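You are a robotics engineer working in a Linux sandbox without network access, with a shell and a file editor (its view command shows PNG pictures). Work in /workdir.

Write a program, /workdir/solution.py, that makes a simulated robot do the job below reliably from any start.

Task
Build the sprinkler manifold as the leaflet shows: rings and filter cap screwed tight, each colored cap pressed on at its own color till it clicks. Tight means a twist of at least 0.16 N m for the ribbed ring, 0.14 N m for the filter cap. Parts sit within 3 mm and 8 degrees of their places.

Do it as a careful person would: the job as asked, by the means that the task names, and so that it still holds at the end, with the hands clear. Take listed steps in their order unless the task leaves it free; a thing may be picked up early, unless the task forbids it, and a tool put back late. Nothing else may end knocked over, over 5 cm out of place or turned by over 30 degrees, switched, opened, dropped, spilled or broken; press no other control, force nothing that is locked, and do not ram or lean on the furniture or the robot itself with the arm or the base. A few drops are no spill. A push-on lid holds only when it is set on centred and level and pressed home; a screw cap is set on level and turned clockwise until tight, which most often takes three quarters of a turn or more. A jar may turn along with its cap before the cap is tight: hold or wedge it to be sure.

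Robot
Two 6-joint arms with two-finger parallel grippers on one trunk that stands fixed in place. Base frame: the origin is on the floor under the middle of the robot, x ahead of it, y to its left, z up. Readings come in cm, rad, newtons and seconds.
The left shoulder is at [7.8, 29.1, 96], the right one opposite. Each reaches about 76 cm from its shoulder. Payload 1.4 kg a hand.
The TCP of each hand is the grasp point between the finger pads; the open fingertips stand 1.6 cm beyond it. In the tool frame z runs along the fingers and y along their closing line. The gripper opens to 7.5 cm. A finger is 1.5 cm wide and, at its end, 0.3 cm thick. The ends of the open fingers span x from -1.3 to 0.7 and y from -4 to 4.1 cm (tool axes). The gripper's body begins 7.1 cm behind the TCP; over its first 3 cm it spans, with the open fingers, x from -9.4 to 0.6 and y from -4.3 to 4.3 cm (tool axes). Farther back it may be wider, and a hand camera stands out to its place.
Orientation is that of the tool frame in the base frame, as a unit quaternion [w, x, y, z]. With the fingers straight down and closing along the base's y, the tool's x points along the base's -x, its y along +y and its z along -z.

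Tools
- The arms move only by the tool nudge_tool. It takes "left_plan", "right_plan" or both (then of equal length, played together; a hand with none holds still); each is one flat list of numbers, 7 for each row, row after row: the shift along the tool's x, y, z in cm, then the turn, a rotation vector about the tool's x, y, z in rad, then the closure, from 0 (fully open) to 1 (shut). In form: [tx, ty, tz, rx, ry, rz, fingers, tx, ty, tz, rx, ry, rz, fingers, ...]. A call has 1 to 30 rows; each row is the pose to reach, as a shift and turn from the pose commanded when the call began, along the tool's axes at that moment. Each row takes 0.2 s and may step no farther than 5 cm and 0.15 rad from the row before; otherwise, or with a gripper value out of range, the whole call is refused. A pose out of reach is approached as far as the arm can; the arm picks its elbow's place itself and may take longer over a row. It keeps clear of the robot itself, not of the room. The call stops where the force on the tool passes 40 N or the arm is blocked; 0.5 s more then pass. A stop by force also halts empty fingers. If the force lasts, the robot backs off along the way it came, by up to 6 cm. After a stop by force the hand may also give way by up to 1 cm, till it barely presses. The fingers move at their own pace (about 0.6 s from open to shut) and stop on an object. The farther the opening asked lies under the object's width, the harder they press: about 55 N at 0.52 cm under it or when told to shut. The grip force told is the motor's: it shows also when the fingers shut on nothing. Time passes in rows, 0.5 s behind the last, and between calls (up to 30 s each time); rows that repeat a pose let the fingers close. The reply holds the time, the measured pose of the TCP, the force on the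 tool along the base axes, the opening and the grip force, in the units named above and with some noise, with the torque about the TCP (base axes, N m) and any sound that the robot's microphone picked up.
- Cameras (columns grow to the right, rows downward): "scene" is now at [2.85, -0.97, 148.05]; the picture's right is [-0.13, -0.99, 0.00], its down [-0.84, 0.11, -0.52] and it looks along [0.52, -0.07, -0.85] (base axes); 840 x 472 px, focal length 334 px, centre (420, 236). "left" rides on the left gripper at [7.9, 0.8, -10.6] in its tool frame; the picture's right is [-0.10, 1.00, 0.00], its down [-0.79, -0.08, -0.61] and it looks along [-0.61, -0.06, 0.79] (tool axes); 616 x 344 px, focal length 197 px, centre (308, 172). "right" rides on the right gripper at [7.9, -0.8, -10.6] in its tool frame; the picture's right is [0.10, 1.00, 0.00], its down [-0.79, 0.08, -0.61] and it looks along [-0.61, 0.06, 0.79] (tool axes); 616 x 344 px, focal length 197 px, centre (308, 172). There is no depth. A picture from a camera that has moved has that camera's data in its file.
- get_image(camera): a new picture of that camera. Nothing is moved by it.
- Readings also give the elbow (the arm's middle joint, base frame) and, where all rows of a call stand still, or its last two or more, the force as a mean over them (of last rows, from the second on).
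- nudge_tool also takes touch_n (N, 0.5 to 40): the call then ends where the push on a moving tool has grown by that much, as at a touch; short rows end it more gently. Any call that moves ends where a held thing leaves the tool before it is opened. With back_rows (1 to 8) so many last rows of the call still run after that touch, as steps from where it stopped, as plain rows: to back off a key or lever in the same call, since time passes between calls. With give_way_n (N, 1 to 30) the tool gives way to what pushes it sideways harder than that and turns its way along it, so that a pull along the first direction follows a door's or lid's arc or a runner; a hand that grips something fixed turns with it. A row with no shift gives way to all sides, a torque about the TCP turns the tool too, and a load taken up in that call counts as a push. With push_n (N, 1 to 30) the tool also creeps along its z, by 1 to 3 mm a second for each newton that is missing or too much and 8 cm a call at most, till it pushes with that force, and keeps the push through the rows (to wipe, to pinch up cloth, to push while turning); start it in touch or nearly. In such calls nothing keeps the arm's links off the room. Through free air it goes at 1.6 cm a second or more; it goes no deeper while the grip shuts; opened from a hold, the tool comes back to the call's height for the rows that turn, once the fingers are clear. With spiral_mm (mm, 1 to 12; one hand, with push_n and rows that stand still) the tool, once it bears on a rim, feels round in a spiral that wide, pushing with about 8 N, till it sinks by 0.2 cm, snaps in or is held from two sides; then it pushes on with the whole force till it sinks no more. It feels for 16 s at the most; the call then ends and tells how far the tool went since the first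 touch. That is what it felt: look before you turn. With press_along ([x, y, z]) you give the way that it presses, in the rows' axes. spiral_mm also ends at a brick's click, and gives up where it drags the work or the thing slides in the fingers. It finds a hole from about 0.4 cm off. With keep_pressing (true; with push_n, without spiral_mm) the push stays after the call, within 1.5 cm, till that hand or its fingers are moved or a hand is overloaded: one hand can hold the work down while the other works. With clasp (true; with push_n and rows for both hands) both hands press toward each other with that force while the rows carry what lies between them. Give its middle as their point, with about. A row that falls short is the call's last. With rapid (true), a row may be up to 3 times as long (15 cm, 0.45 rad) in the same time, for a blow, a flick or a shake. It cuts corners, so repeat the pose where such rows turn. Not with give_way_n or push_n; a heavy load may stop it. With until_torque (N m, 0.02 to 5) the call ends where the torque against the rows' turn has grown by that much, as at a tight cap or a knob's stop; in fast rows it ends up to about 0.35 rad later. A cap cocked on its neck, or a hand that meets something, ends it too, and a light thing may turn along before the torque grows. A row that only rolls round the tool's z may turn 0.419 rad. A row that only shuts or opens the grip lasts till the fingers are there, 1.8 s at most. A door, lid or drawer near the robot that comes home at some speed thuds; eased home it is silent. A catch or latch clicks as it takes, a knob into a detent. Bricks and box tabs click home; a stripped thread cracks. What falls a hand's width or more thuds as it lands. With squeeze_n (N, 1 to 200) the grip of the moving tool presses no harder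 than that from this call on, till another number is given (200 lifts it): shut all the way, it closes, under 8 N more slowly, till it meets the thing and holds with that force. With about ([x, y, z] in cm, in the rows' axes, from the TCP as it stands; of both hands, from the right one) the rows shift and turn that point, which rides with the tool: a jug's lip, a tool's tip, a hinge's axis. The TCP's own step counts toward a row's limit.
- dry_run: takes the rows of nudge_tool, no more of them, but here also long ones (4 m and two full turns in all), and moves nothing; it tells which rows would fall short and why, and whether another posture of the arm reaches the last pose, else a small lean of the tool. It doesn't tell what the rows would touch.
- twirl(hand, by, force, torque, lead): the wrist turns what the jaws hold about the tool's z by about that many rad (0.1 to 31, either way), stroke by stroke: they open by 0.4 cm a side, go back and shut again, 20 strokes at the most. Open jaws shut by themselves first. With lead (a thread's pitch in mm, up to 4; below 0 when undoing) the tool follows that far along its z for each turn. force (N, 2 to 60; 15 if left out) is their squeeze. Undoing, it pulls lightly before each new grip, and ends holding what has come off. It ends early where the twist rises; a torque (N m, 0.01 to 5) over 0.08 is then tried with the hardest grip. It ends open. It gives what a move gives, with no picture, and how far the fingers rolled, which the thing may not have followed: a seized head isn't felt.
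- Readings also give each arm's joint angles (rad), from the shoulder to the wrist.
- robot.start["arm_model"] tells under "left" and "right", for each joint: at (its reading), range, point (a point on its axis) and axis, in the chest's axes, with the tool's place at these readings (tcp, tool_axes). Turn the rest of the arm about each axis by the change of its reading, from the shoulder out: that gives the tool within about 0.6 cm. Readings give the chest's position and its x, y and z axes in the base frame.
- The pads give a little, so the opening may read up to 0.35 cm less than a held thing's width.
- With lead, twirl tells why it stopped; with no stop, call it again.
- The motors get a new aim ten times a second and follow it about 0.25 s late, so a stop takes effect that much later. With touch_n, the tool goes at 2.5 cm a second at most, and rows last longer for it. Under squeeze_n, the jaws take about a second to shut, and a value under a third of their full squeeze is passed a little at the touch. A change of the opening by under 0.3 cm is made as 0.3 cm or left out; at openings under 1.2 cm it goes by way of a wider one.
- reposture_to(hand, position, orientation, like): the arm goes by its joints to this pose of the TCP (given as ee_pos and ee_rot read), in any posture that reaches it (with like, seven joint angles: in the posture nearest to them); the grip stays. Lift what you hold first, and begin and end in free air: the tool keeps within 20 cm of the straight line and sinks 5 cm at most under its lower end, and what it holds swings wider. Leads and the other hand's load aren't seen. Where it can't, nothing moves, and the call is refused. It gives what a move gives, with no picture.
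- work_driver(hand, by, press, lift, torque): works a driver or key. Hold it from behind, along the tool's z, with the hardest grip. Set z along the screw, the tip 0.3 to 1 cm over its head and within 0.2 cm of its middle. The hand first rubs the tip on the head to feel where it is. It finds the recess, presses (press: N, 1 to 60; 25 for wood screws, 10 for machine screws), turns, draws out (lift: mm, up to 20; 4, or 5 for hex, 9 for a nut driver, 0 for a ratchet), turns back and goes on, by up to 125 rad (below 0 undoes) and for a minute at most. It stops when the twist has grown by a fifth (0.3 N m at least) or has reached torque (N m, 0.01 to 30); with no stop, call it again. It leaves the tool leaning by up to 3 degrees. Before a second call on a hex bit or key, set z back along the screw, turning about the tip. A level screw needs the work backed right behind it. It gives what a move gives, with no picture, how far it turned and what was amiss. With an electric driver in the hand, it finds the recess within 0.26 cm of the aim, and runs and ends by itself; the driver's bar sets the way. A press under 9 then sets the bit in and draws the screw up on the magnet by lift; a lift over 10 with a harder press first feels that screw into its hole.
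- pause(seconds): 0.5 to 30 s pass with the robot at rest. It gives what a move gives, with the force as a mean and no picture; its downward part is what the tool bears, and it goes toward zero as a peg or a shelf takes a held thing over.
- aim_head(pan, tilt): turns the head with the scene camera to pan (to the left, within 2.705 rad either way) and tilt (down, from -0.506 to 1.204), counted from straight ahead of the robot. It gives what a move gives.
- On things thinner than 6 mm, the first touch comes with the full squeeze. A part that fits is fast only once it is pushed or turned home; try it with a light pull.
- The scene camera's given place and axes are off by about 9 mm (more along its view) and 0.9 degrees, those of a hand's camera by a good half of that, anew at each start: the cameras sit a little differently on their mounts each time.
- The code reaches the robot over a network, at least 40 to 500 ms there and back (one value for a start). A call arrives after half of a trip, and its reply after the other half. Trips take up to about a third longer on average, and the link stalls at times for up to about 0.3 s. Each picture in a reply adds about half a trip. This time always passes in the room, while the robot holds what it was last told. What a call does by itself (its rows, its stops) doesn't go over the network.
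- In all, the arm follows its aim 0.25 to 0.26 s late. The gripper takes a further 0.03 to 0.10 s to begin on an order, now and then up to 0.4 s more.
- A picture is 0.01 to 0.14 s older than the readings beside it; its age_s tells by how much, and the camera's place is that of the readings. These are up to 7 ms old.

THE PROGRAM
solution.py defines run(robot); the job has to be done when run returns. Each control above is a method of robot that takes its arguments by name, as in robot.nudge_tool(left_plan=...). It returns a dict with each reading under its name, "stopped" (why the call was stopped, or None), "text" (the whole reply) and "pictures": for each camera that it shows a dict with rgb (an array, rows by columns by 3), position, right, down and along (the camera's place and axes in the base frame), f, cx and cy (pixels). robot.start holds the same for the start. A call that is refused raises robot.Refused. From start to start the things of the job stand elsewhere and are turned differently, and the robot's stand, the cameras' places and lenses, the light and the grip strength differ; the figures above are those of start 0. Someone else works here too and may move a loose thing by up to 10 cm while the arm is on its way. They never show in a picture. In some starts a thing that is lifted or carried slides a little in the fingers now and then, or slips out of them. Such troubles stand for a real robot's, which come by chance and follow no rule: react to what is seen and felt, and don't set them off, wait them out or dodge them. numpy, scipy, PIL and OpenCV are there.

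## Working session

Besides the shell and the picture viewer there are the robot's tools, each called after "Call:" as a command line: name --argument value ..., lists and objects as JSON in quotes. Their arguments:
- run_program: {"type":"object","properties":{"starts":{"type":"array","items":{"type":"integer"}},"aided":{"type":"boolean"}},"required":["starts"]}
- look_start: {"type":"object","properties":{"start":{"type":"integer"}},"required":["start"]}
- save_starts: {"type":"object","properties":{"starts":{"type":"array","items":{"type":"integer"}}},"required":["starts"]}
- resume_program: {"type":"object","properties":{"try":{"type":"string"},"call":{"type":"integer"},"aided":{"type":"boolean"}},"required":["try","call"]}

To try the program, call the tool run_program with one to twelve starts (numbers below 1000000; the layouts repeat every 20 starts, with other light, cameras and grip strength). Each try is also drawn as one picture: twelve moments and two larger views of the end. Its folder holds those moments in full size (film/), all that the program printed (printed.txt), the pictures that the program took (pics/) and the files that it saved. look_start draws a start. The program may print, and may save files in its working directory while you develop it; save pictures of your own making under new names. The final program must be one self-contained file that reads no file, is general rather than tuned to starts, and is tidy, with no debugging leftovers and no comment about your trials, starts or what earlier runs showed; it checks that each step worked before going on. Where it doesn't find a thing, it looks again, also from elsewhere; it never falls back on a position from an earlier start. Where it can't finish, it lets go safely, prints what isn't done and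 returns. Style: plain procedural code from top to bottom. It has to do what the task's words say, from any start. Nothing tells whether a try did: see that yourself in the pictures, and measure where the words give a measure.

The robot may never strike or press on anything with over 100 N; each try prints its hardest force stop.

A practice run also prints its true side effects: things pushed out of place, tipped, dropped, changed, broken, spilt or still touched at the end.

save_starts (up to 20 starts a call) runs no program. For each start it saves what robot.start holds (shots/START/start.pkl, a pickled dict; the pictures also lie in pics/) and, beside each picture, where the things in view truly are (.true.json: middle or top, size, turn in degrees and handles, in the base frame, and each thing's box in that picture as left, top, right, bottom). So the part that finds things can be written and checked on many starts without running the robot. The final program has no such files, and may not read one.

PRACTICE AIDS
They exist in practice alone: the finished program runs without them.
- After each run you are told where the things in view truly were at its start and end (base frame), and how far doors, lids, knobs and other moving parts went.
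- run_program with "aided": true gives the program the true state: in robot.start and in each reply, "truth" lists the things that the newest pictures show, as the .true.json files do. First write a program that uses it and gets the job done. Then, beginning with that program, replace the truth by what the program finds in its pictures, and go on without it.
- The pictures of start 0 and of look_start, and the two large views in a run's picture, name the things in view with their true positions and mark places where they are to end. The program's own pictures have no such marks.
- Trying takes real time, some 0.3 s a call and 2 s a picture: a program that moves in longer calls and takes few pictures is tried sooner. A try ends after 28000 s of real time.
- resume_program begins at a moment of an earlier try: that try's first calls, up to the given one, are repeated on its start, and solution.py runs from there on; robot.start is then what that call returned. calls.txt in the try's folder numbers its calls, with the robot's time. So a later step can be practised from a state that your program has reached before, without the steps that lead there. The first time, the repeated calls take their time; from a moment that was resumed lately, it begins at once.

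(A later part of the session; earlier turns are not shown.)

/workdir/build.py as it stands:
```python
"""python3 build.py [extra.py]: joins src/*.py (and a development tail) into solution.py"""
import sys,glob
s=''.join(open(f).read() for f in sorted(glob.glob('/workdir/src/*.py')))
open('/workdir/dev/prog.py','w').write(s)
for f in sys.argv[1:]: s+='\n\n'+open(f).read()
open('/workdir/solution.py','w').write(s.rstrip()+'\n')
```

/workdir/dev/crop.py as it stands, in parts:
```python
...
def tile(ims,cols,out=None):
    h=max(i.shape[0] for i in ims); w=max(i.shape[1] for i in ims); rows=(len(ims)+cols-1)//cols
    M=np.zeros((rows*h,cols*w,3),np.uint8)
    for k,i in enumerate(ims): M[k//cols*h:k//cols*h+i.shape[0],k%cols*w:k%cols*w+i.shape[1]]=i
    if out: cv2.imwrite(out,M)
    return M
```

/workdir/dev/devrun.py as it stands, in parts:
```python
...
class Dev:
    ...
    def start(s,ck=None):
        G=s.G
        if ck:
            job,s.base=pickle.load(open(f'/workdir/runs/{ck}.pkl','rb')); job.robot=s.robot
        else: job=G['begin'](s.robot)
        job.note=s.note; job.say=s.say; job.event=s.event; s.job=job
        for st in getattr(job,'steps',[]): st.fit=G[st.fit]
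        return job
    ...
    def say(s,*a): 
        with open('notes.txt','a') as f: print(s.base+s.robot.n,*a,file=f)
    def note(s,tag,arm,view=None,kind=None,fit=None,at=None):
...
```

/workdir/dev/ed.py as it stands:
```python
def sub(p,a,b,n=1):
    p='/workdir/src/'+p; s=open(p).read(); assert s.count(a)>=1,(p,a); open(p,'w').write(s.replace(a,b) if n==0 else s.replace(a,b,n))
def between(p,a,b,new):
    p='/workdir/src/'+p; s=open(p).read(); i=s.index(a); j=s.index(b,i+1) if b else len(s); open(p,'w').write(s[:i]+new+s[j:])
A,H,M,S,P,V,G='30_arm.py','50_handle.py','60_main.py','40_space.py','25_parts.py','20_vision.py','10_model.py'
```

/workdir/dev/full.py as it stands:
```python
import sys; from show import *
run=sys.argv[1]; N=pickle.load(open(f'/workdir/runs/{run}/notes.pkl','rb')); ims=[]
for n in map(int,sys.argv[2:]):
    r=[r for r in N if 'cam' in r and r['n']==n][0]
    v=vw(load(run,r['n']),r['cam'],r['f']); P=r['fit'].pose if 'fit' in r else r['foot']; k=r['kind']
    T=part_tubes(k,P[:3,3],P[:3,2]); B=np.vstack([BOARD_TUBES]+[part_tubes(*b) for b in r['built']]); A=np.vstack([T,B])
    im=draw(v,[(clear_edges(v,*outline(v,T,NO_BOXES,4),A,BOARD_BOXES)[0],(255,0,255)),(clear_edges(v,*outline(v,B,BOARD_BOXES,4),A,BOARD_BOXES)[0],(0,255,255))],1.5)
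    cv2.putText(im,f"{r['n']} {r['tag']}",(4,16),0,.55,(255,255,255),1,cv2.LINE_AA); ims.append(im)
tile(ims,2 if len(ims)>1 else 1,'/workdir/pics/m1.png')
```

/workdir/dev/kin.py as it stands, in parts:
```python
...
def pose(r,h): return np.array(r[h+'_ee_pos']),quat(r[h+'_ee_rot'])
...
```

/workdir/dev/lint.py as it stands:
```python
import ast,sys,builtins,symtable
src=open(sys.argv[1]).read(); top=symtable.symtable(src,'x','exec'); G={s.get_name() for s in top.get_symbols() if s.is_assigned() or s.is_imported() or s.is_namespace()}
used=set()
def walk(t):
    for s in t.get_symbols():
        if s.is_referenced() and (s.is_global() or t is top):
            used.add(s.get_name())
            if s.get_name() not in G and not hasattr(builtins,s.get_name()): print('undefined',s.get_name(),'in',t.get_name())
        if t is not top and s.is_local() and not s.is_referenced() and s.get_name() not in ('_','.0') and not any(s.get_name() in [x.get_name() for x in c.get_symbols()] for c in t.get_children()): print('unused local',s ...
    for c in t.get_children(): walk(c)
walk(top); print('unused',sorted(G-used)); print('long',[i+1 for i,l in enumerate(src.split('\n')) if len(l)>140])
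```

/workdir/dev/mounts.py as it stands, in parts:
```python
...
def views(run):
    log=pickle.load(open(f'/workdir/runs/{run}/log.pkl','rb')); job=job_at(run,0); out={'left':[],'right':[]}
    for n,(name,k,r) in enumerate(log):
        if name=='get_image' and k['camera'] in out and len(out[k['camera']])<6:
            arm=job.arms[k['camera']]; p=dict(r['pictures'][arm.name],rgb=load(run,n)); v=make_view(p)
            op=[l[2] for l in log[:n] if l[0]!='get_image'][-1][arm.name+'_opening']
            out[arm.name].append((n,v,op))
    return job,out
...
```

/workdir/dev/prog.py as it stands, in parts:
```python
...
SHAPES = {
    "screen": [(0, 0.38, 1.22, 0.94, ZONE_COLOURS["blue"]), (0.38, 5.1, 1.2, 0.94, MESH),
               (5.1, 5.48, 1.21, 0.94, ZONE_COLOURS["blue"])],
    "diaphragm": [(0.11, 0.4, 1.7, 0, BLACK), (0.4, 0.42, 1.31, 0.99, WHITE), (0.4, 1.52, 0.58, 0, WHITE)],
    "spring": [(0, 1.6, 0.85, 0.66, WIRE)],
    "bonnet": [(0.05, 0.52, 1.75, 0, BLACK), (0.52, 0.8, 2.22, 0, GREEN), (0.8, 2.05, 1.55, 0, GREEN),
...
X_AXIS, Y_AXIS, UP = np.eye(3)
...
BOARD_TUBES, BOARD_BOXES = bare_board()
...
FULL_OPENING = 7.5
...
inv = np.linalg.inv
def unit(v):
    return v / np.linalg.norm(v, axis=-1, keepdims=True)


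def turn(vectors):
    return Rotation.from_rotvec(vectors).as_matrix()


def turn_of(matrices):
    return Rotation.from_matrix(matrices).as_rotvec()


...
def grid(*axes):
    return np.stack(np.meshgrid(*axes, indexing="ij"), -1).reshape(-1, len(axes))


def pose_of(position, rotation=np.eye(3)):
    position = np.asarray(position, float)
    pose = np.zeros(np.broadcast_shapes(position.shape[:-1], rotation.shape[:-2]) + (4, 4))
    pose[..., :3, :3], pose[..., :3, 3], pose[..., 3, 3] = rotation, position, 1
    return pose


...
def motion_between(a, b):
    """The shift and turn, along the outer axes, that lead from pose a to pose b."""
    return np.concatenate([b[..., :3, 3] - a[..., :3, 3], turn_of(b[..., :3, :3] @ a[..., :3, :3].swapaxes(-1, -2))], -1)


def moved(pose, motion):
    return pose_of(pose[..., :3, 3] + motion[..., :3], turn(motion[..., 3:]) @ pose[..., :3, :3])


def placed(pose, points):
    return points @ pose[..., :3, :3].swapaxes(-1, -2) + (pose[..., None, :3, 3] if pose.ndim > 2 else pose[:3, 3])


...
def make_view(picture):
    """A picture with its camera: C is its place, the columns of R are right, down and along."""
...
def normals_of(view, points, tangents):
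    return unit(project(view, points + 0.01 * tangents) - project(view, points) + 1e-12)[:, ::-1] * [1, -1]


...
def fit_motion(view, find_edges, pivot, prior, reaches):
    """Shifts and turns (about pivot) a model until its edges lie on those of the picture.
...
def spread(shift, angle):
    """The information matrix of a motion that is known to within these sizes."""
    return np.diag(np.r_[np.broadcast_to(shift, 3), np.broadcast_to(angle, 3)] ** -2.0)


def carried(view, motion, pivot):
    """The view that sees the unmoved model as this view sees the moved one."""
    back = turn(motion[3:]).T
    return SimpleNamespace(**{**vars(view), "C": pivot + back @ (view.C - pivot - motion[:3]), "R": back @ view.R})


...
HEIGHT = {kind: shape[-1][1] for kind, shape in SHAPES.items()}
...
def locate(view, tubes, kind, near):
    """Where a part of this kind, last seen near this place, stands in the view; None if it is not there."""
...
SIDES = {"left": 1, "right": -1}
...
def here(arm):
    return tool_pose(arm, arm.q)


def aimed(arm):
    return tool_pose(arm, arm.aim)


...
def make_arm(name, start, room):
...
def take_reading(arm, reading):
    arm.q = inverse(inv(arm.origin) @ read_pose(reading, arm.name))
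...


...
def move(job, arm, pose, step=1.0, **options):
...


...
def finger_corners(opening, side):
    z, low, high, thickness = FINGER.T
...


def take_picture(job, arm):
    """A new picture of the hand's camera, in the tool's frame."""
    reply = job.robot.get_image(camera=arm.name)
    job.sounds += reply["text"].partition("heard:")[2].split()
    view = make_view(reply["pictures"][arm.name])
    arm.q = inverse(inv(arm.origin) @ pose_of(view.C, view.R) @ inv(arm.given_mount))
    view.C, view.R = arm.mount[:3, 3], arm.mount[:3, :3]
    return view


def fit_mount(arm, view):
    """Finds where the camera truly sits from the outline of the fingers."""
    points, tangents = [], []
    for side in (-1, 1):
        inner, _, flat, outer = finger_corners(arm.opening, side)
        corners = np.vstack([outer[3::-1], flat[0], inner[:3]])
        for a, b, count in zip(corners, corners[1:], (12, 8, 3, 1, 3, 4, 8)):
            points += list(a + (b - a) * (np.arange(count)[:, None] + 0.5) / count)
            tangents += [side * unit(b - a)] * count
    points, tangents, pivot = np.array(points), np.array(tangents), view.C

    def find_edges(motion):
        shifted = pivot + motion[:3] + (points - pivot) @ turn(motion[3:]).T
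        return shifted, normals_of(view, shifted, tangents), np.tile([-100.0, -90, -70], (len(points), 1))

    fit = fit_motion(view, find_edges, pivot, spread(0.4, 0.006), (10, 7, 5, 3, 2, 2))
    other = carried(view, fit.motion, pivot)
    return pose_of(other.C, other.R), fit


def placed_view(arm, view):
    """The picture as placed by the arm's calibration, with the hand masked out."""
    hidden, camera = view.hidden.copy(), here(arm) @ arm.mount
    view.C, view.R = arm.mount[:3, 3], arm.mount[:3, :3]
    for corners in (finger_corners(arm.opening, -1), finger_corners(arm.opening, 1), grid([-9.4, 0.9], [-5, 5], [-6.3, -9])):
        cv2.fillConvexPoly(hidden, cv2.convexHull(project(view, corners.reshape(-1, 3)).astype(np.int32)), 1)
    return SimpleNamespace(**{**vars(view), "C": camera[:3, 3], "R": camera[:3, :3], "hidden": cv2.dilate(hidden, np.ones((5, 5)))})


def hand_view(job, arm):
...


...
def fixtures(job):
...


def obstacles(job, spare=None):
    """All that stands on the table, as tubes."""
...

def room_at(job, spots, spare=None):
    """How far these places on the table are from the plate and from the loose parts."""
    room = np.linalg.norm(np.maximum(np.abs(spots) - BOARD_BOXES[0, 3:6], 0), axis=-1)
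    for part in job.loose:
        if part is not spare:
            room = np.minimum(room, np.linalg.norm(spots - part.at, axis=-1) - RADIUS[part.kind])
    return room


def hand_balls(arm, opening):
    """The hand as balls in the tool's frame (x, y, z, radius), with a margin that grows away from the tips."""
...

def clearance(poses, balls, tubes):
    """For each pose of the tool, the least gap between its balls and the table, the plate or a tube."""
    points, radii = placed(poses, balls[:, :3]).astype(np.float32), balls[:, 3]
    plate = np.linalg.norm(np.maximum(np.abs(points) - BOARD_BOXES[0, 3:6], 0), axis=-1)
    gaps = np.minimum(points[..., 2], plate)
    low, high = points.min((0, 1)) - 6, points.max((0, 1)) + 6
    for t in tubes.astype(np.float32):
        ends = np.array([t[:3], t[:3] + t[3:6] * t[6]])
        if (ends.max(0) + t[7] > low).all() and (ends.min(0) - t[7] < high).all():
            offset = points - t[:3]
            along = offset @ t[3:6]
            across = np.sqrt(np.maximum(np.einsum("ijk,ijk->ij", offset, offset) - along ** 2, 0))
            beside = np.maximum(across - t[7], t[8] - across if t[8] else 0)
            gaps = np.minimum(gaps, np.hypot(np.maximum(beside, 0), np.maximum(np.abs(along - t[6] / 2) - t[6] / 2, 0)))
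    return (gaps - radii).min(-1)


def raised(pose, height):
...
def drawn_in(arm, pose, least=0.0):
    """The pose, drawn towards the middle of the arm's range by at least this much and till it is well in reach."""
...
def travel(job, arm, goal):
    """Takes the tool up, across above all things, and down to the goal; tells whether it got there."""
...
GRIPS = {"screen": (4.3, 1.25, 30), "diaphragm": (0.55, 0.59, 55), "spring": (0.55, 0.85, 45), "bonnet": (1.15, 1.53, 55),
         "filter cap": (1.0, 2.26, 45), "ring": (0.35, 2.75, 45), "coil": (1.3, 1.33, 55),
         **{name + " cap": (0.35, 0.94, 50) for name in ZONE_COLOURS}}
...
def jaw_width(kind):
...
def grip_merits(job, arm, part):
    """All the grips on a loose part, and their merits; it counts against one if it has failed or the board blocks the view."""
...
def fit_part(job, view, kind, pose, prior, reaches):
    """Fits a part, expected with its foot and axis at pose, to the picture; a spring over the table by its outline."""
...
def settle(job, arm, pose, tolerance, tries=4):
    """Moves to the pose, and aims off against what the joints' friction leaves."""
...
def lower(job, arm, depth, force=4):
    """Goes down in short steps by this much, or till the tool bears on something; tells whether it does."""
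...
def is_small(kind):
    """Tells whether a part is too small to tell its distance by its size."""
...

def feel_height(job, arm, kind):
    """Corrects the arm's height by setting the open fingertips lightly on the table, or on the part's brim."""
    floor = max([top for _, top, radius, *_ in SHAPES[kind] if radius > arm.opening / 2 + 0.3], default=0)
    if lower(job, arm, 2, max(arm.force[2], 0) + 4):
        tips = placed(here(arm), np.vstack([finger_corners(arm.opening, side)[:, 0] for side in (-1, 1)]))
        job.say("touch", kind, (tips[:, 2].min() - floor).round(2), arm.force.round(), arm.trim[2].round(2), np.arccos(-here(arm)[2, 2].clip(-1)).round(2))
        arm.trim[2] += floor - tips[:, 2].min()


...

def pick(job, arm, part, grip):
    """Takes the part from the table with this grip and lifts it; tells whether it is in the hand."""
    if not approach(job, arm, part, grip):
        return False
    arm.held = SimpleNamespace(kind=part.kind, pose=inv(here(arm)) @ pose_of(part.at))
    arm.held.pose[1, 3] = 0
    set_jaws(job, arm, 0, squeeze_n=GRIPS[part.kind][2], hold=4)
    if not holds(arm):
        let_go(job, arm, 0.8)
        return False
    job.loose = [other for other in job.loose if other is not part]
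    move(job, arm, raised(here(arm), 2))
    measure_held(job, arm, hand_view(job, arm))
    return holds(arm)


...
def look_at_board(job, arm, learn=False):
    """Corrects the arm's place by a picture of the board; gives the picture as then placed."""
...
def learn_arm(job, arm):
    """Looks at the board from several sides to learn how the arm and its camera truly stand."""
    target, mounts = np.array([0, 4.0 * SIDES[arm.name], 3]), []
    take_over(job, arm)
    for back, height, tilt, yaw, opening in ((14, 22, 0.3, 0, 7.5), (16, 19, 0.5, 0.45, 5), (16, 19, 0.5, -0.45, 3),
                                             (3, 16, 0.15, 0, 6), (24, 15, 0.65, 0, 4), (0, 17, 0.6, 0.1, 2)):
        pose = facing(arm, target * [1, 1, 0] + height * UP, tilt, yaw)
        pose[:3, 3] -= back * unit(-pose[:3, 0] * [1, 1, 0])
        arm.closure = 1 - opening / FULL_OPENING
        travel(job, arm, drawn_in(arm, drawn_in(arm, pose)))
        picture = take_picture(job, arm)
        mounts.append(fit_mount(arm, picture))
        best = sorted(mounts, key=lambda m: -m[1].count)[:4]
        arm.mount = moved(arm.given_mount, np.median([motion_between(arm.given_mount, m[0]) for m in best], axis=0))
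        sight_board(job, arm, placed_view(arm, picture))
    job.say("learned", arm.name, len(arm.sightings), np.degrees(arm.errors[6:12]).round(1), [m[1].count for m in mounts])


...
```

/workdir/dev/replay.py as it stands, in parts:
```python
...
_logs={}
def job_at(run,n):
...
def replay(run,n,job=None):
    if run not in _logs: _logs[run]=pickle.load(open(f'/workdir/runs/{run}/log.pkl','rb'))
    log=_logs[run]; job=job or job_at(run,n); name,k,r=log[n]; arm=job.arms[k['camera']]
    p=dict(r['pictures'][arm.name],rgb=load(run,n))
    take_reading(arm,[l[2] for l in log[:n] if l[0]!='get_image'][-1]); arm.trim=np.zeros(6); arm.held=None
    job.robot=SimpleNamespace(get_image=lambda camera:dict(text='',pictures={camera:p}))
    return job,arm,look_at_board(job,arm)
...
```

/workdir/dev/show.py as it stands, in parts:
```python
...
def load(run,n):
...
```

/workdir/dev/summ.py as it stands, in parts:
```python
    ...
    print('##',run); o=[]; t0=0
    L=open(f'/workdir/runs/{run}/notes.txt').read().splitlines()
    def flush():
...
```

```bash
cd /workdir/dev && cat > e3.py <<'EOF'
from ed import *
between(A,'''    points, tangents, pivot = np.array(points), np.array(tangents), view.C
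''','''def placed_view''','''    points, tangents, fits = np.array(points), np.array(tangents), []

    def find_edges(motion):
        shifted = view.C + motion[:3] + (points - view.C) @ turn(motion[3:]).T
        return shifted, normals_of(view, shifted, tangents), np.tile([-100.0, -90, -70], (len(points), 1))

    for guess in guesses:
        view.C, view.R = guess[:3, 3], guess[:3, :3]
        fit = fit_motion(view, find_edges, view.C, spread(0.5, 0.006), (10, 7, 5, 3, 2, 2))
        other = carried(view, fit.motion, view.C)
        fits.append(SimpleNamespace(mount=pose_of(other.C, other.R), count=fit.count))
    return max(fits, key=lambda fit: fit.count)


''')
sub(A,'''def fit_mount(arm, view):
    """Finds where the camera truly sits from the outline of the fingers."""''','''def fit_mount(arm, view, guesses):
    """Finds where the camera truly sits from the outline of the fingers, beginning at each of the guesses."""''')
sub(M,'''        mounts.append(fit_mount(arm, picture))
        best = sorted(mounts, key=lambda m: -m[1].count)[:4]
        arm.mount = moved(arm.given_mount, np.median([motion_between(arm.given_mount, m[0]) for m in best], axis=0))
''','''        guesses = pose_of(grid([-0.6, 0, 0.6], [-0.6, 0, 0.6], np.linspace(-1.6, 1.6, 5)))
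        fits.append(fit_mount(arm, picture, arm.mount[None] if fits and fits[-1].count > 58 else arm.given_mount @ guesses))
        good = [fit.mount for fit in fits if fit.count > max(other.count for other in fits) - 12]
        arm.mount = moved(arm.given_mount, np.median(motion_between(arm.given_mount, np.array(good)), axis=0))
''')
sub(M,"target, mounts = np.array","target, fits = np.array")
sub(M,"[m[1].count for m in mounts])","[m.count for m in fits], (arm.given_mount[:3, :3].T @ (arm.mount - arm.given_mount)[:3, 3]).round(2))")
EOF
cat ed.py; python3 e3.py; cd .. && python3 build.py exp/full.py && cd dev && cat > mtest.py <<'EOF'
from show import *
import time
G=pose_of(grid([-0.6, 0, 0.6], [-0.6, 0, 0.6], np.linspace(-1.6, 1.6, 5)))
R=[]
for s in list(range(20))+list(range(1000,1020)):
    st=pickle.load(open(f'/workdir/shots/{s}/start.pkl','rb')); o=f'{s} '
    for name in SIDES:
        arm=make_arm(name,st,np.eye(4)); v=make_view(st['pictures'][name]); t=time.time()
        f1=fit_mount(arm,v,arm.mount[None]); f=fit_mount(arm,v,arm.mount@G); t=time.time()-t
        f2=fit_mount(arm,v,f.mount[None])
        d=(inv(arm.mount)@f2.mount)[:3,3]; R.append(d)
        o+=f' | {f1.count} {f.count} {f2.count} {d} f{v.f:.0f}'
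    print(o)
print(np.std(R,0),t)
EOF
python3 mtest.py
```

```text
def sub(p,a,b,n=1):
    p='/workdir/src/'+p; s=open(p).read(); assert s.count(a)>=1,(p,a); open(p,'w').write(s.replace(a,b) if n==0 else s.replace(a,b,n))
def between(p,a,b,new):
    p='/workdir/src/'+p; s=open(p).read(); i=s.index(a); j=s.index(b,i+1) if b else len(s); open(p,'w').write(s[:i]+new+s[j:])
A,H,M,S,P,V,G='30_arm.py','50_handle.py','60_main.py','40_space.py','25_parts.py','20_vision.py','10_model.py'
0  | 73 74 73 [-0.22 -0.45 -0.57] f197 | 70 71 71 [-0.56 -0.14 -0.44] f197
1  | 64 66 66 [-0.29  0.15 -0.55] f197 | 71 72 71 [ 0.04 -0.3  -0.2 ] f197
2  | 73 73 73 [-0.18 -0.3   0.18] f197 | 74 74 75 [-0.52  0.07  0.43] f197
3  | 65 66 65 [ 0.36 -0.47 -0.19] f197 | 60 61 60 [0.28 0.15 0.04] f197
4  | 74 75 74 [ 0.36 -0.17  0.26] f197 | 71 71 71 [ 0.02 -0.54 -0.47] f197
5  | 64 66 64 [ 0.39 -0.17  0.25] f197 | 67 68 67 [-0.15  0.01 -0.42] f197
6  | 67 68 67 [ 0.09 -0.16  0.04] f197 | 64 65 65 [ 0.09 -0.02 -0.07] f197
7  | 76 76 76 [-0.16 -0.28 -0.35] f197 | 31 59 59 [ 0.72 -0.22 -0.66] f197
8  | 71 71 71 [-0.13 -0.46 -0.06] f197 | 62 62 62 [-0.13  0.2   0.27] f197
9  | 71 72 72 [ 0.42  0.33 -0.49] f197 | 74 75 75 [ 0.   -0.   -0.34] f197
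10  | 72 74 72 [-0.08  0.21  0.35] f197 | 76 76 76 [ 0.08 -0.49  0.77] f197
11  | 35 71 71 [ 0.48  0.04 -1.26] f197 | 68 70 69 [-0.05 -0.12  0.39] f197
12  | 74 76 76 [-0.01 -0.17  0.99] f197 | 68 70 69 [0.19 0.09 0.65] f197
13  | 73 73 73 [ 0.01 -0.14 -0.19] f197 | 18 69 69 [ 0.74 -0.25  0.19] f197
14  | 73 73 73 [ 0.03 -0.22  1.08] f197 | 35 67 67 [0.39 0.7  0.34] f197
15  | 75 75 74 [ 0.19 -0.27  0.38] f197 | 68 68 68 [-0.08 -0.32 -0.86] f197
16  | 74 74 74 [-0.27 -0.52  0.23] f197 | 68 69 68 [-0.08 -0.3  -0.34] f197
17  | 76 77 76 [ 0.15 -0.04  0.33] f197 | 65 65 65 [-0.12 -0.23  0.12] f197
18  | 72 72 72 [ 0.34 -0.13  0.39] f197 | 30 70 70 [ 0.56 -0.18  1.64] f197
19  | 66 66 66 [0.12 0.52 0.2 ] f197 | 28 66 66 [ 0.38 -0.56 -0.62] f197
1000  | 74 74 74 [-0.35  0.03 -0.68] f197 | 73 73 73 [-0.14  0.23 -0.52] f197
1001  | 73 73 72 [-0.3  -0.51  1.42] f197 | 35 64 64 [-0.76  0.17 -0.48] f197
1002  | 76 76 76 [ 0.01 -0.1  -0.98] f197 | 23 76 75 [ 0.06 -0.83 -0.16] f197
1003  | 73 73 72 [-0.05 -0.73  1.11] f197 | 65 65 63 [-0.66  0.06 -0.03] f197
1004  | 76 76 76 [ 0.05  0.02 -0.43] f197 | 67 70 69 [ 0.37 -0.28 -0.52] f197
1005  | 75 75 75 [ 0.21 -0.48  0.49] f197 | 72 72 72 [-0.02  0.16  0.86] f197
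1006  | 38 64 64 [-0.97 -0.17 -0.04] f197 | 71 72 71 [-0.15 -0.24  0.35] f197
1007  | 72 72 72 [-0.32 -0.2  -0.35] f197 | 73 73 72 [-0.14  0.33 -1.6 ] f197
1008  | 71 72 72 [ 0.09 -0.09  0.24] f197 | 68 69 68 [ 0.28 -0.07 -0.06] f197
1009  | 69 70 70 [-0.43 -0.48 -0.23] f197 | 75 76 76 [ 0.03  0.33 -0.88] f197
1010  | 71 71 71 [ 0.51 -0.47  0.26] f197 | 77 77 77 [-0.26 -0.08 -0.05] f197
1011  | 78 78 78 [0.28 0.03 0.15] f197 | 67 67 67 [-0.18 -0.08 -0.87] f197
1012  | 74 74 74 [-0.16  0.23  0.34] f197 | 76 76 76 [-0.41  0.9  -0.52] f197
1013  | 71 71 71 [-0.54  0.11 -0.67] f197 | 74 75 74 [ 0.13 -0.04 -0.73] f197
1014  | 48 67 67 [-0.22 -0.25 -0.99] f197 | 66 67 66 [ 0.02  0.23 -1.05] f197
1015  | 70 70 70 [-0.36 -0.21 -0.01] f197 | 38 58 58 [ 0.43 -0.28 -0.96] f197
1016  | 70 72 69 [-0.03  0.42 -0.09] f197 | 44 72 71 [-0.09 -0.05 -1.62] f197
1017  | 22 67 67 [-0.33 -0.91  0.75] f197 | 72 73 73 [-0.48  0.12 -0.81] f197
1018  | 72 73 72 [-0.16  0.14  0.13] f197 | 72 72 72 [ 0.01  0.28 -0.37] f197
1019  | 71 72 72 [-0.06 -0.52  0.3 ] f197 | 72 72 72 [-0.13  0.26 -0.4 ] f197
[0.32 0.32 0.62] 0.25055480003356934
```

```bash
cd /workdir/dev && cat > e4.py <<'EOF'
from ed import *
sub(A,'''def fit_mount(arm, view, guesses):
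    """Finds where the camera truly sits from the outline of the fingers, beginning at each of the guesses."""''','''def fit_mount(arm, view):
    """Finds where the camera truly sits, around its given place, from the outline of the fingers."""''')
sub(A,"    for guess in guesses:\n","    for guess in arm.given_mount @ pose_of(grid([-0.7, 0, 0.7], [-0.7, 0, 0.7], np.linspace(-1.8, 1.8, 5))):\n")
sub(A,"spread(0.5, 0.006), (10,","spread(0.5, 0.009), (10,")
between(M,"        guesses = pose_of(grid","        good = [fit.mount","        fits.append(fit_mount(arm, picture))\n")
sub(S,'''def clearance(poses, balls, tubes):''','''def clearance(poses, balls, tubes, table=0.0):''')
sub(S,"np.minimum(points[..., 2], plate)","np.minimum(points[..., 2] - table, plate)")
EOF
python3 e4.py; cd .. && python3 build.py exp/full.py && cd dev && python3 - <<'EOF'
from replay import *
run='029_start18'
for n,m in ((541,548),(561,568),(579,586)):
    job,arm,view=replay(run,n)
    log=pickle.load(open(f'/workdir/runs/{run}/log.pkl','rb')); take_reading(arm,log[m][2])
    job.loose=[p for p in job.loose if p.kind!='spring']
    b=hand_balls(arm,arm.opening); P=here(arm)
    print(clearance(P[None],b,obstacles(job),-5), placed(P,np.vstack([finger_corners(arm.opening, side)[:, 0] for side in (-1, 1)]))[::2])
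    print(sorted([(round(float(clearance(P[None],x[None],obstacles(job))[0]),2),tuple(x.round(1).tolist())) for x in b])[:3], (P@arm.mount)[:3,3])
EOF
```

```text
[0.11] [[ 5.64 18.09  1.35]
 [ 5.39 18.78  0.51]
 [ 8.96 19.27  1.31]
 [ 8.71 19.96  0.46]]
[(0.11, (-0.4, -1.8, 1.6, 0.0)), (0.12, (-0.4, -2.0, 1.6, 0.0)), (0.22, (0.1, -2.0, 1.6, 0.0))] [ 3.54 32.6   2.93]
[0.05] [[ 6.03 17.91  1.36]
 [ 5.86 18.58  0.47]
 [ 9.44 18.75  1.33]
 [ 9.27 19.42  0.45]]
[(0.05, (0.1, -2.0, 1.6, 0.0)), (0.11, (0.1, -1.8, 1.6, 0.0)), (0.12, (-0.4, -2.0, 1.6, 0.0))] [ 5.35 32.62  2.17]
[0.07] [[ 5.88 17.99  1.31]
 [ 5.7  18.65  0.43]
 [ 9.29 18.83  1.26]
 [ 9.12 19.5   0.38]]
[(0.07, (-0.4, -2.0, 1.6, 0.0)), (0.07, (-0.4, -1.8, 1.6, 0.0)), (0.12, (0.1, -2.0, 1.6, 0.0))] [ 5.17 32.68  2.15]
```

```bash
cd /workdir/dev && cat > e5.py <<'EOF'
from ed import *
between(H,"def feel_height(job, arm, kind):","def pick(job",'''def weigh_in(arm, part, seen, information):
    """Weighs a measurement into the part's place; what it says of the height goes to the arm."""
    part.doubt = inv(inv(part.doubt) + information)
    at = part.at + part.doubt @ information @ (seen - part.at)
    part.at = at * [1, 1, 0]
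    arm.trim[2] -= at[2]


def sight_part(job, arm, part, view):
    """Measures a part on the table; tells whether the picture agrees that it stands there."""
    sight = unit(part.at + HEIGHT[part.kind] / 2 * UP - view.C)
    along, prior = np.outer(sight, sight), spread(0.4, 0.002)
    prior[:3, :3] += along / (0.1 if is_small(part.kind) else 0.4) ** 2
    fit = fit_part(job, view, part.kind, pose_of(part.at), prior, (7, 4, 3, 2, 2))
    job.note("table", arm, view, part.kind, fit)
    if fit.share > 0.22:
        information = (np.eye(3) - along) / 0.05 ** 2 + along / (3 if is_small(part.kind) else 0.25) ** 2
        weigh_in(arm, part, fit.pose[:3, 3], information * min(fit.count / 25, 1) ** 2)
    return fit.share > 0.22 or fit.expected <= 30


def feel_height(job, arm, part, goal):
    """Sets the open fingertips lightly on the table, or on the part's brim, unless they might meet something else."""
    floor = max([top for _, top, radius, *_ in SHAPES[part.kind] if radius > arm.opening / 2 + 0.3], default=0)
    balls, low = hand_balls(arm, arm.opening), raised(goal, floor - GRIPS[part.kind][0])
    if clearance(low[None], balls, obstacles(job, part), -2.0 * (balls[:, 2] > 0))[0] < 0.25:
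        return
    settle(job, arm, raised(goal, 2), 0.15, 2)
    move(job, arm, raised(aimed(arm), -1.7))
    if lower(job, arm, 2, max(arm.force[2], 0) + 4):
        tips = placed(here(arm), np.vstack([finger_corners(arm.opening, side)[:, 0] for side in (-1, 1)]))
        job.say("touch", part.kind, (tips[:, 2].min() - floor).round(2), arm.force.round(), arm.trim[2].round(2), np.arccos(-here(arm)[2, 2].clip(-1)).round(2))
        weigh_in(arm, part, part.at + (tips[:, 2].min() - floor) * UP, np.outer(UP, UP) / 0.1 ** 2)


def approach(job, arm, part, grip):
    """Brings the open jaws round the part, picture by picture; tells whether they are there."""
    grip, arm.closure = pose_of(-part.at) @ grip, 1 - jaw_width(part.kind) / FULL_OPENING
    if not travel(job, arm, drawn_in(arm, raised(pose_of(part.at) @ grip, 6))):
        return False
    view = look_at_board(job, arm)
    found = locate(view, fixtures(job), part.kind, part.at)
    if found is None or np.linalg.norm(found - part.at) > 2.5:
        return False
    part.at, part.doubt = found, np.diag([1, 1, min(0.1 + 0.015 * from_plate(found), 0.35)]) ** 2
    for height in (2, 0, 0, 0, None):
        if not sight_part(job, arm, part, view):
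            return False
        miss = np.linalg.norm((here(arm) - pose_of(part.at) @ grip)[:3, 3])
        if miss < 0.17 or height is None:
            return miss < 0.45
        part.doubt += np.eye(3) * (0.04 + 0.012 * miss) ** 2
        if height and GRIPS[part.kind][1] < 1:
            feel_height(job, arm, part, pose_of(part.at) @ grip)
        settle(job, arm, raised(pose_of(part.at) @ grip, height), 0.08)
        view = hand_view(job, arm)


''')
sub(S,'''def room_at(job, spots, spare=None):
    """How far these places on the table are from the plate and from the loose parts."""
    room = np.linalg.norm(np.maximum(np.abs(spots) - BOARD_BOXES[0, 3:6], 0), axis=-1)
''','''def from_plate(points):
    return np.linalg.norm(np.maximum(np.abs(points) - BOARD_BOXES[0, 3:6], 0), axis=-1)


def room_at(job, spots, spare=None):
    """How far these places on the table are from the plate and from the loose parts."""
    room = from_plate(spots)
''')
sub(S,'''    plate = np.linalg.norm(np.maximum(np.abs(points) - BOARD_BOXES[0, 3:6], 0), axis=-1)
    gaps = np.minimum(points[..., 2] - table, plate)
''','''    gaps = np.minimum(points[..., 2] - table, from_plate(points))
''')
EOF
python3 e5.py; cd .. && python3 build.py exp/full.py && python3 dev/lint.py dev/prog.py | grep -v "unused local" | cut -c1-100; cd dev; cat > apr.py <<'EOF'
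# offline: run the pictures of logged approaches through sight_part
from replay import *
import re
def go(run,kinds):
    N=pickle.load(open(f'/workdir/runs/{run}/notes.pkl','rb')); L=open(f'/workdir/runs/{run}/notes.txt').read().splitlines()
    takes=[int(l.split()[0]) for l in L if l.split()[1:2]==['take']]+[10**6]
    for a,b in zip(takes,takes[1:]):
        R=[r for r in N if r['tag']=='table' and a<=r['n']<b]
        if not R or R[0]['kind'] not in kinds: continue
        job,arm,view=replay(run,R[0]['n']); job.built=[SimpleNamespace(kind=k,at=p) for k,p in R[0]['built']]
        at=R[0]['fit'].pose[:3,3]*[1,1,0]; part=SimpleNamespace(kind=R[0]['kind'],at=at,doubt=np.diag([1, 1, min(0.1 + 0.015 * from_plate(at), 0.35)]) ** 2)
        o=f"{run} {a} {part.kind}"; z0=arm.trim[2]; log=_logs[run] if False else pickle.load(open(f'/workdir/runs/{run}/log.pkl','rb'))
        job.note=lambda tag,arm,view,kind,fit:setattr(job,'sh',fit.share)
        for i,r in enumerate(R):
            if i:
                p=dict(log[r['n']][2]['pictures'][arm.name],rgb=load(run,r['n'])); take_reading(arm,[l[2] for l in log[:r['n']] if l[0]!='get_image'][-1])
                job.robot=SimpleNamespace(get_image=lambda camera:dict(text='',pictures={camera:p})); view=hand_view(job,arm)
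            ok=sight_part(job,arm,part,view); part.doubt+=np.eye(3)*(0.04+0.012*(6,2,0,0,0)[i])**2
            o+=f" | {(part.at-at)[:2]} z{z0-arm.trim[2]:.2f} {job.sh:.2f}"
        t=[l.split()[3 if 'cap' not in l else 4] for l in L if l.split()[1:2]==['touch'] and a<=int(l.split()[0])<b]
        print(o,'touch',t)
go('029_start8',SHAPES); go('029_start18',['spring'])
EOF
python3 apr.py | cut -c5-200
```

```text
unused ['run']
long [1020, 1374, 1524]
start8 31 screen | [ 0.04 -0.21] z-0.09 0.81 | [-0.  -0.2] z-0.07 0.74 | [-0.02 -0.19] z-0.08 0.77 touch []
start8 77 diaphragm | [-0.02 -0.19] z0.30 0.83 | [-0.1  -0.24] z0.43 0.87 | [-0.13 -0.28] z0.41 0.76 touch ['0.24']
start8 115 diaphragm | [-0.15  0.05] z0.35 0.81 | [-0.31  0.05] z0.50 0.82 | [-0.37  0.02] z0.49 0.86 touch ['0.21']
start8 140 diaphragm | [-0.06 -0.06] z0.17 0.84 | [-0.04 -0.08] z0.30 0.87 | [-0.05 -0.16] z0.28 0.86 touch ['0.02']
start8 177 diaphragm | [-0.13  0.05] z0.14 0.81 | [-0.21 -0.  ] z0.11 0.78 | [-0.26 -0.09] z0.02 0.76 | [-0.33 -0.14] z-0.03 0.75 | [-0.38 -0.19] z-0.03 0.72 touch ['-0.11']
start8 213 diaphragm | [-0.05 -0.07] z0.16 0.83 | [-0.08 -0.12] z0.25 0.88 | [-0.11 -0.14] z0.27 0.82 touch ['0.01']
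start8 251 spring | [-0.01 -0.01] z-0.00 0.76 | [0.01 0.03] z0.05 0.81 | [0.   0.04] z0.06 0.76 touch ['0.16']
start8 293 spring | [ 0.01 -0.01] z-0.00 0.59 | [ 0.17 -0.13] z0.03 0.77 | [ 0.17 -0.12] z0.04 0.82 touch ['0.02']
start8 352 spring | [-0.01 -0.01] z-0.00 0.86 | [ 0.02 -0.09] z0.01 0.64 | [ 0.01 -0.09] z-0.14 0.58 | [ 0.02 -0.1 ] z-0.14 0.42 | [-0.  -0.1] z-0.16 0.48 touch ['-0.13']
start8 403 bonnet | [-0.01  0.03] z0.02 0.99 | [0.01 0.02] z0.06 0.95 | [0.01 0.03] z0.05 0.89 touch []
start8 435 bonnet | [0. 0.] z0.33 1.00 | [-0.08 -0.  ] z0.42 0.88 | [-0.12 -0.01] z0.46 0.66 touch []
start8 454 bonnet | [-0.01 -0.  ] z-0.01 1.00 | [ 0.03 -0.02] z-0.00 1.00 | [ 0.02 -0.02] z-0.01 0.94 touch []
start8 504 bonnet | [0.01 0.02] z0.01 0.95 | [0.01 0.03] z0.02 0.89 | [0.01 0.03] z0.03 0.88 | [0.02 0.03] z0.03 0.90 | [0.01 0.07] z0.08 0.82 touch []
start8 530 bonnet | [0.09 0.06] z0.11 1.00 | [0.09 0.06] z0.13 0.98 | [0.09 0.04] z0.17 0.88 | [0.06 0.01] z0.17 0.92 touch []
start8 567 filter cap | [0.26 0.04] z0.11 0.68 | [0.26 0.11] z0.01 0.79 | [0.23 0.08] z0.08 0.77 | [0.21 0.03] z0.11 0.81 | [ 0.19 -0.05] z0.13 0.80 touch []
start8 660 ring | [-0.01  0.  ] z-0.03 0.87 | [-0.06 -0.04] z-0.01 0.76 | [-0.08 -0.08] z-0.01 0.64 | [-0.08 -0.07] z0.01 0.66 | [-0.08 -0.04] z0.02 0.64 touch []
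start8 738 ring | [0.01 0.01] z0.09 0.82 | [-0.02  0.04] z0.14 0.72 | [-0.04  0.04] z0.15 0.63 | [-0.05  0.04] z0.16 0.54 | [-0.06  0.04] z0.16 0.63 touch []
start8 831 ring | [ 0.01 -0.  ] z0.03 0.72 | [-0.01  0.05] z0.02 0.71 | [0.01 0.1 ] z0.02 0.51 touch []
start8 899 coil | [-0.   -0.01] z-0.22 0.71 | [0.12 0.04] z-0.22 0.65 | [0.12 0.05] z-0.20 0.63 touch []
start8 931 coil | [-0.01  0.01] z-0.24 0.79 | [ 0.02 -0.04] z-0.22 0.69 | [ 0.01 -0.06] z-0.19 0.64 touch []
start8 965 coil | [-0.02  0.02] z-0.12 0.72 | [0.02 0.04] z0.05 0.68 | [-0.02  0.04] z0.07 0.85 | [-0.03  0.05] z0.11 0.79 touch []
start8 987 coil | [0.   0.04] z-0.24 0.76 | [-0.01 -0.02] z-0.23 0.64 | [-0.03 -0.04] z-0.21 0.64 touch []
start8 1010 red cap | [-0.    0.01] z-0.00 0.76 | [-0.01  0.01] z-0.01 0.77 | [-0.02  0.05] z-0.05 0.79 | [-0.01  0.07] z-0.05 0.66 touch ['0.04']
start8 1055 blue cap | [-0.01 -0.  ] z-0.00 0.83 | [-0.02  0.11] z-0.04 0.74 | [-0.02  0.14] z-0.07 0.70 touch ['0.09']
start8 1096 yellow cap | [0. 0.] z0.00 0.69 | [-0.09  0.06] z-0.08 0.61 | [-0.08 -0.05] z-0.13 0.28 | [-0.07 -0.13] z-0.14 0.31 touch ['0.02']
start18 375 spring | [0. 0.] z0.00 0.98 | [-0.01  0.04] z0.03 1.00 | [-0.04  0.07] z0.07 0.96 touch ['-0.74']
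start18 424 spring | [-0.01  0.  ] z-0.00 0.91 | [-0.04  0.02] z-0.03 0.97 | [-0.04  0.02] z-0.06 1.00 touch []
start18 450 spring | [-0. -0.] z-0.00 0.95 | [-0.06  0.05] z-0.05 0.94 | [-0.06  0.07] z-0.05 1.00 touch []
start18 479 spring | [ 0. -0.] z-0.00 0.94 | [ 0.02 -0.02] z-0.00 0.96 | [-0.03  0.03] z0.02 0.99 | [-0.    0.01] z0.03 0.98 | [ 0.01 -0.  ] z0.03 0.93 touch ['-0.86']
start18 539 spring | [ 0.   -0.01] z0.00 0.87 | [-0.08 -0.01] z0.08 0.85 | [-0.06 -0.03] z0.05 0.81 touch ['0.46']
start18 559 spring | [-0.   -0.02] z0.00 0.86 | [-0.12 -0.02] z0.08 0.86 | [-0.21 -0.09] z0.02 0.77 touch ['0.44']
start18 577 spring | [-0.09 -0.11] z0.00 0.56 | [-0.14 -0.1 ] z0.08 0.90 | [-0.07 -0.18] z-0.01 0.80 | [-0.04 -0.17] z-0.01 0.81 touch ['0.37']
```

```bash
cd /workdir/dev && python3 - <<'EOF'
from ed import *
sub(H,"along / (3 if is_small(part.kind) else 0.25) ** 2","along / (3 if is_small(part.kind) else 0.35) ** 2")
EOF
cd .. && python3 build.py exp/full.py && cd dev && python3 - <<'EOF'
from replay import *
job,arm,view=replay('029_start18',541)
part=[p for p in job_at('029_start18',500).loose if p.kind=='spring'][0]; job.loose=[part]; print(part.at)
g,m=grip_merits(job,arm,part); goal=g[m.argmax()]; arm.opening=3.4
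balls, low = hand_balls(arm, arm.opening), raised(goal, 0 - GRIPS[part.kind][0])
print(m.max(),np.arccos(-goal[2,2]),clearance(low[None], balls, obstacles(job, part), -2.0 * (balls[:, 2] > 0)))
import mounts
job,out=mounts.views('029_start18'); arm=job.arms['right']; fits=[]
for n,v,op in out['right']:
    arm.opening=op; fits.append(fit_mount(arm,v)); print(fits[-1].count,(inv(arm.given_mount)@fits[-1].mount)[:3,3],np.degrees(turn_of((inv(arm.given_mount)@fits[-1].mount)[:3,:3])))
good = [fit.mount for fit in fits if fit.count > max(other.count for other in fits) - 12]
print(np.median(motion_between(arm.given_mount, np.array(good)), axis=0))
EOF
```

```text
[ 7.   19.28  0.  ]
0.6727356915192786 0.8999999999999995 [-0.02]
71 [ 0.55 -0.19  1.64] [-0.34  0.13  0.12]
74 [ 0.55 -0.15  1.65] [-0.15  0.15  0.17]
75 [ 0.55 -0.14  1.59] [-0.08  0.13  0.06]
70 [ 0.54 -0.18  1.62] [-0.33  0.16  0.11]
74 [ 0.57 -0.15  1.61] [-0.12  0.08  0.16]
76 [ 0.55 -0.14  1.55] [-0.12  0.14  0.07]
[-0.8   0.63  1.38 -0.   -0.    0.  ]
```

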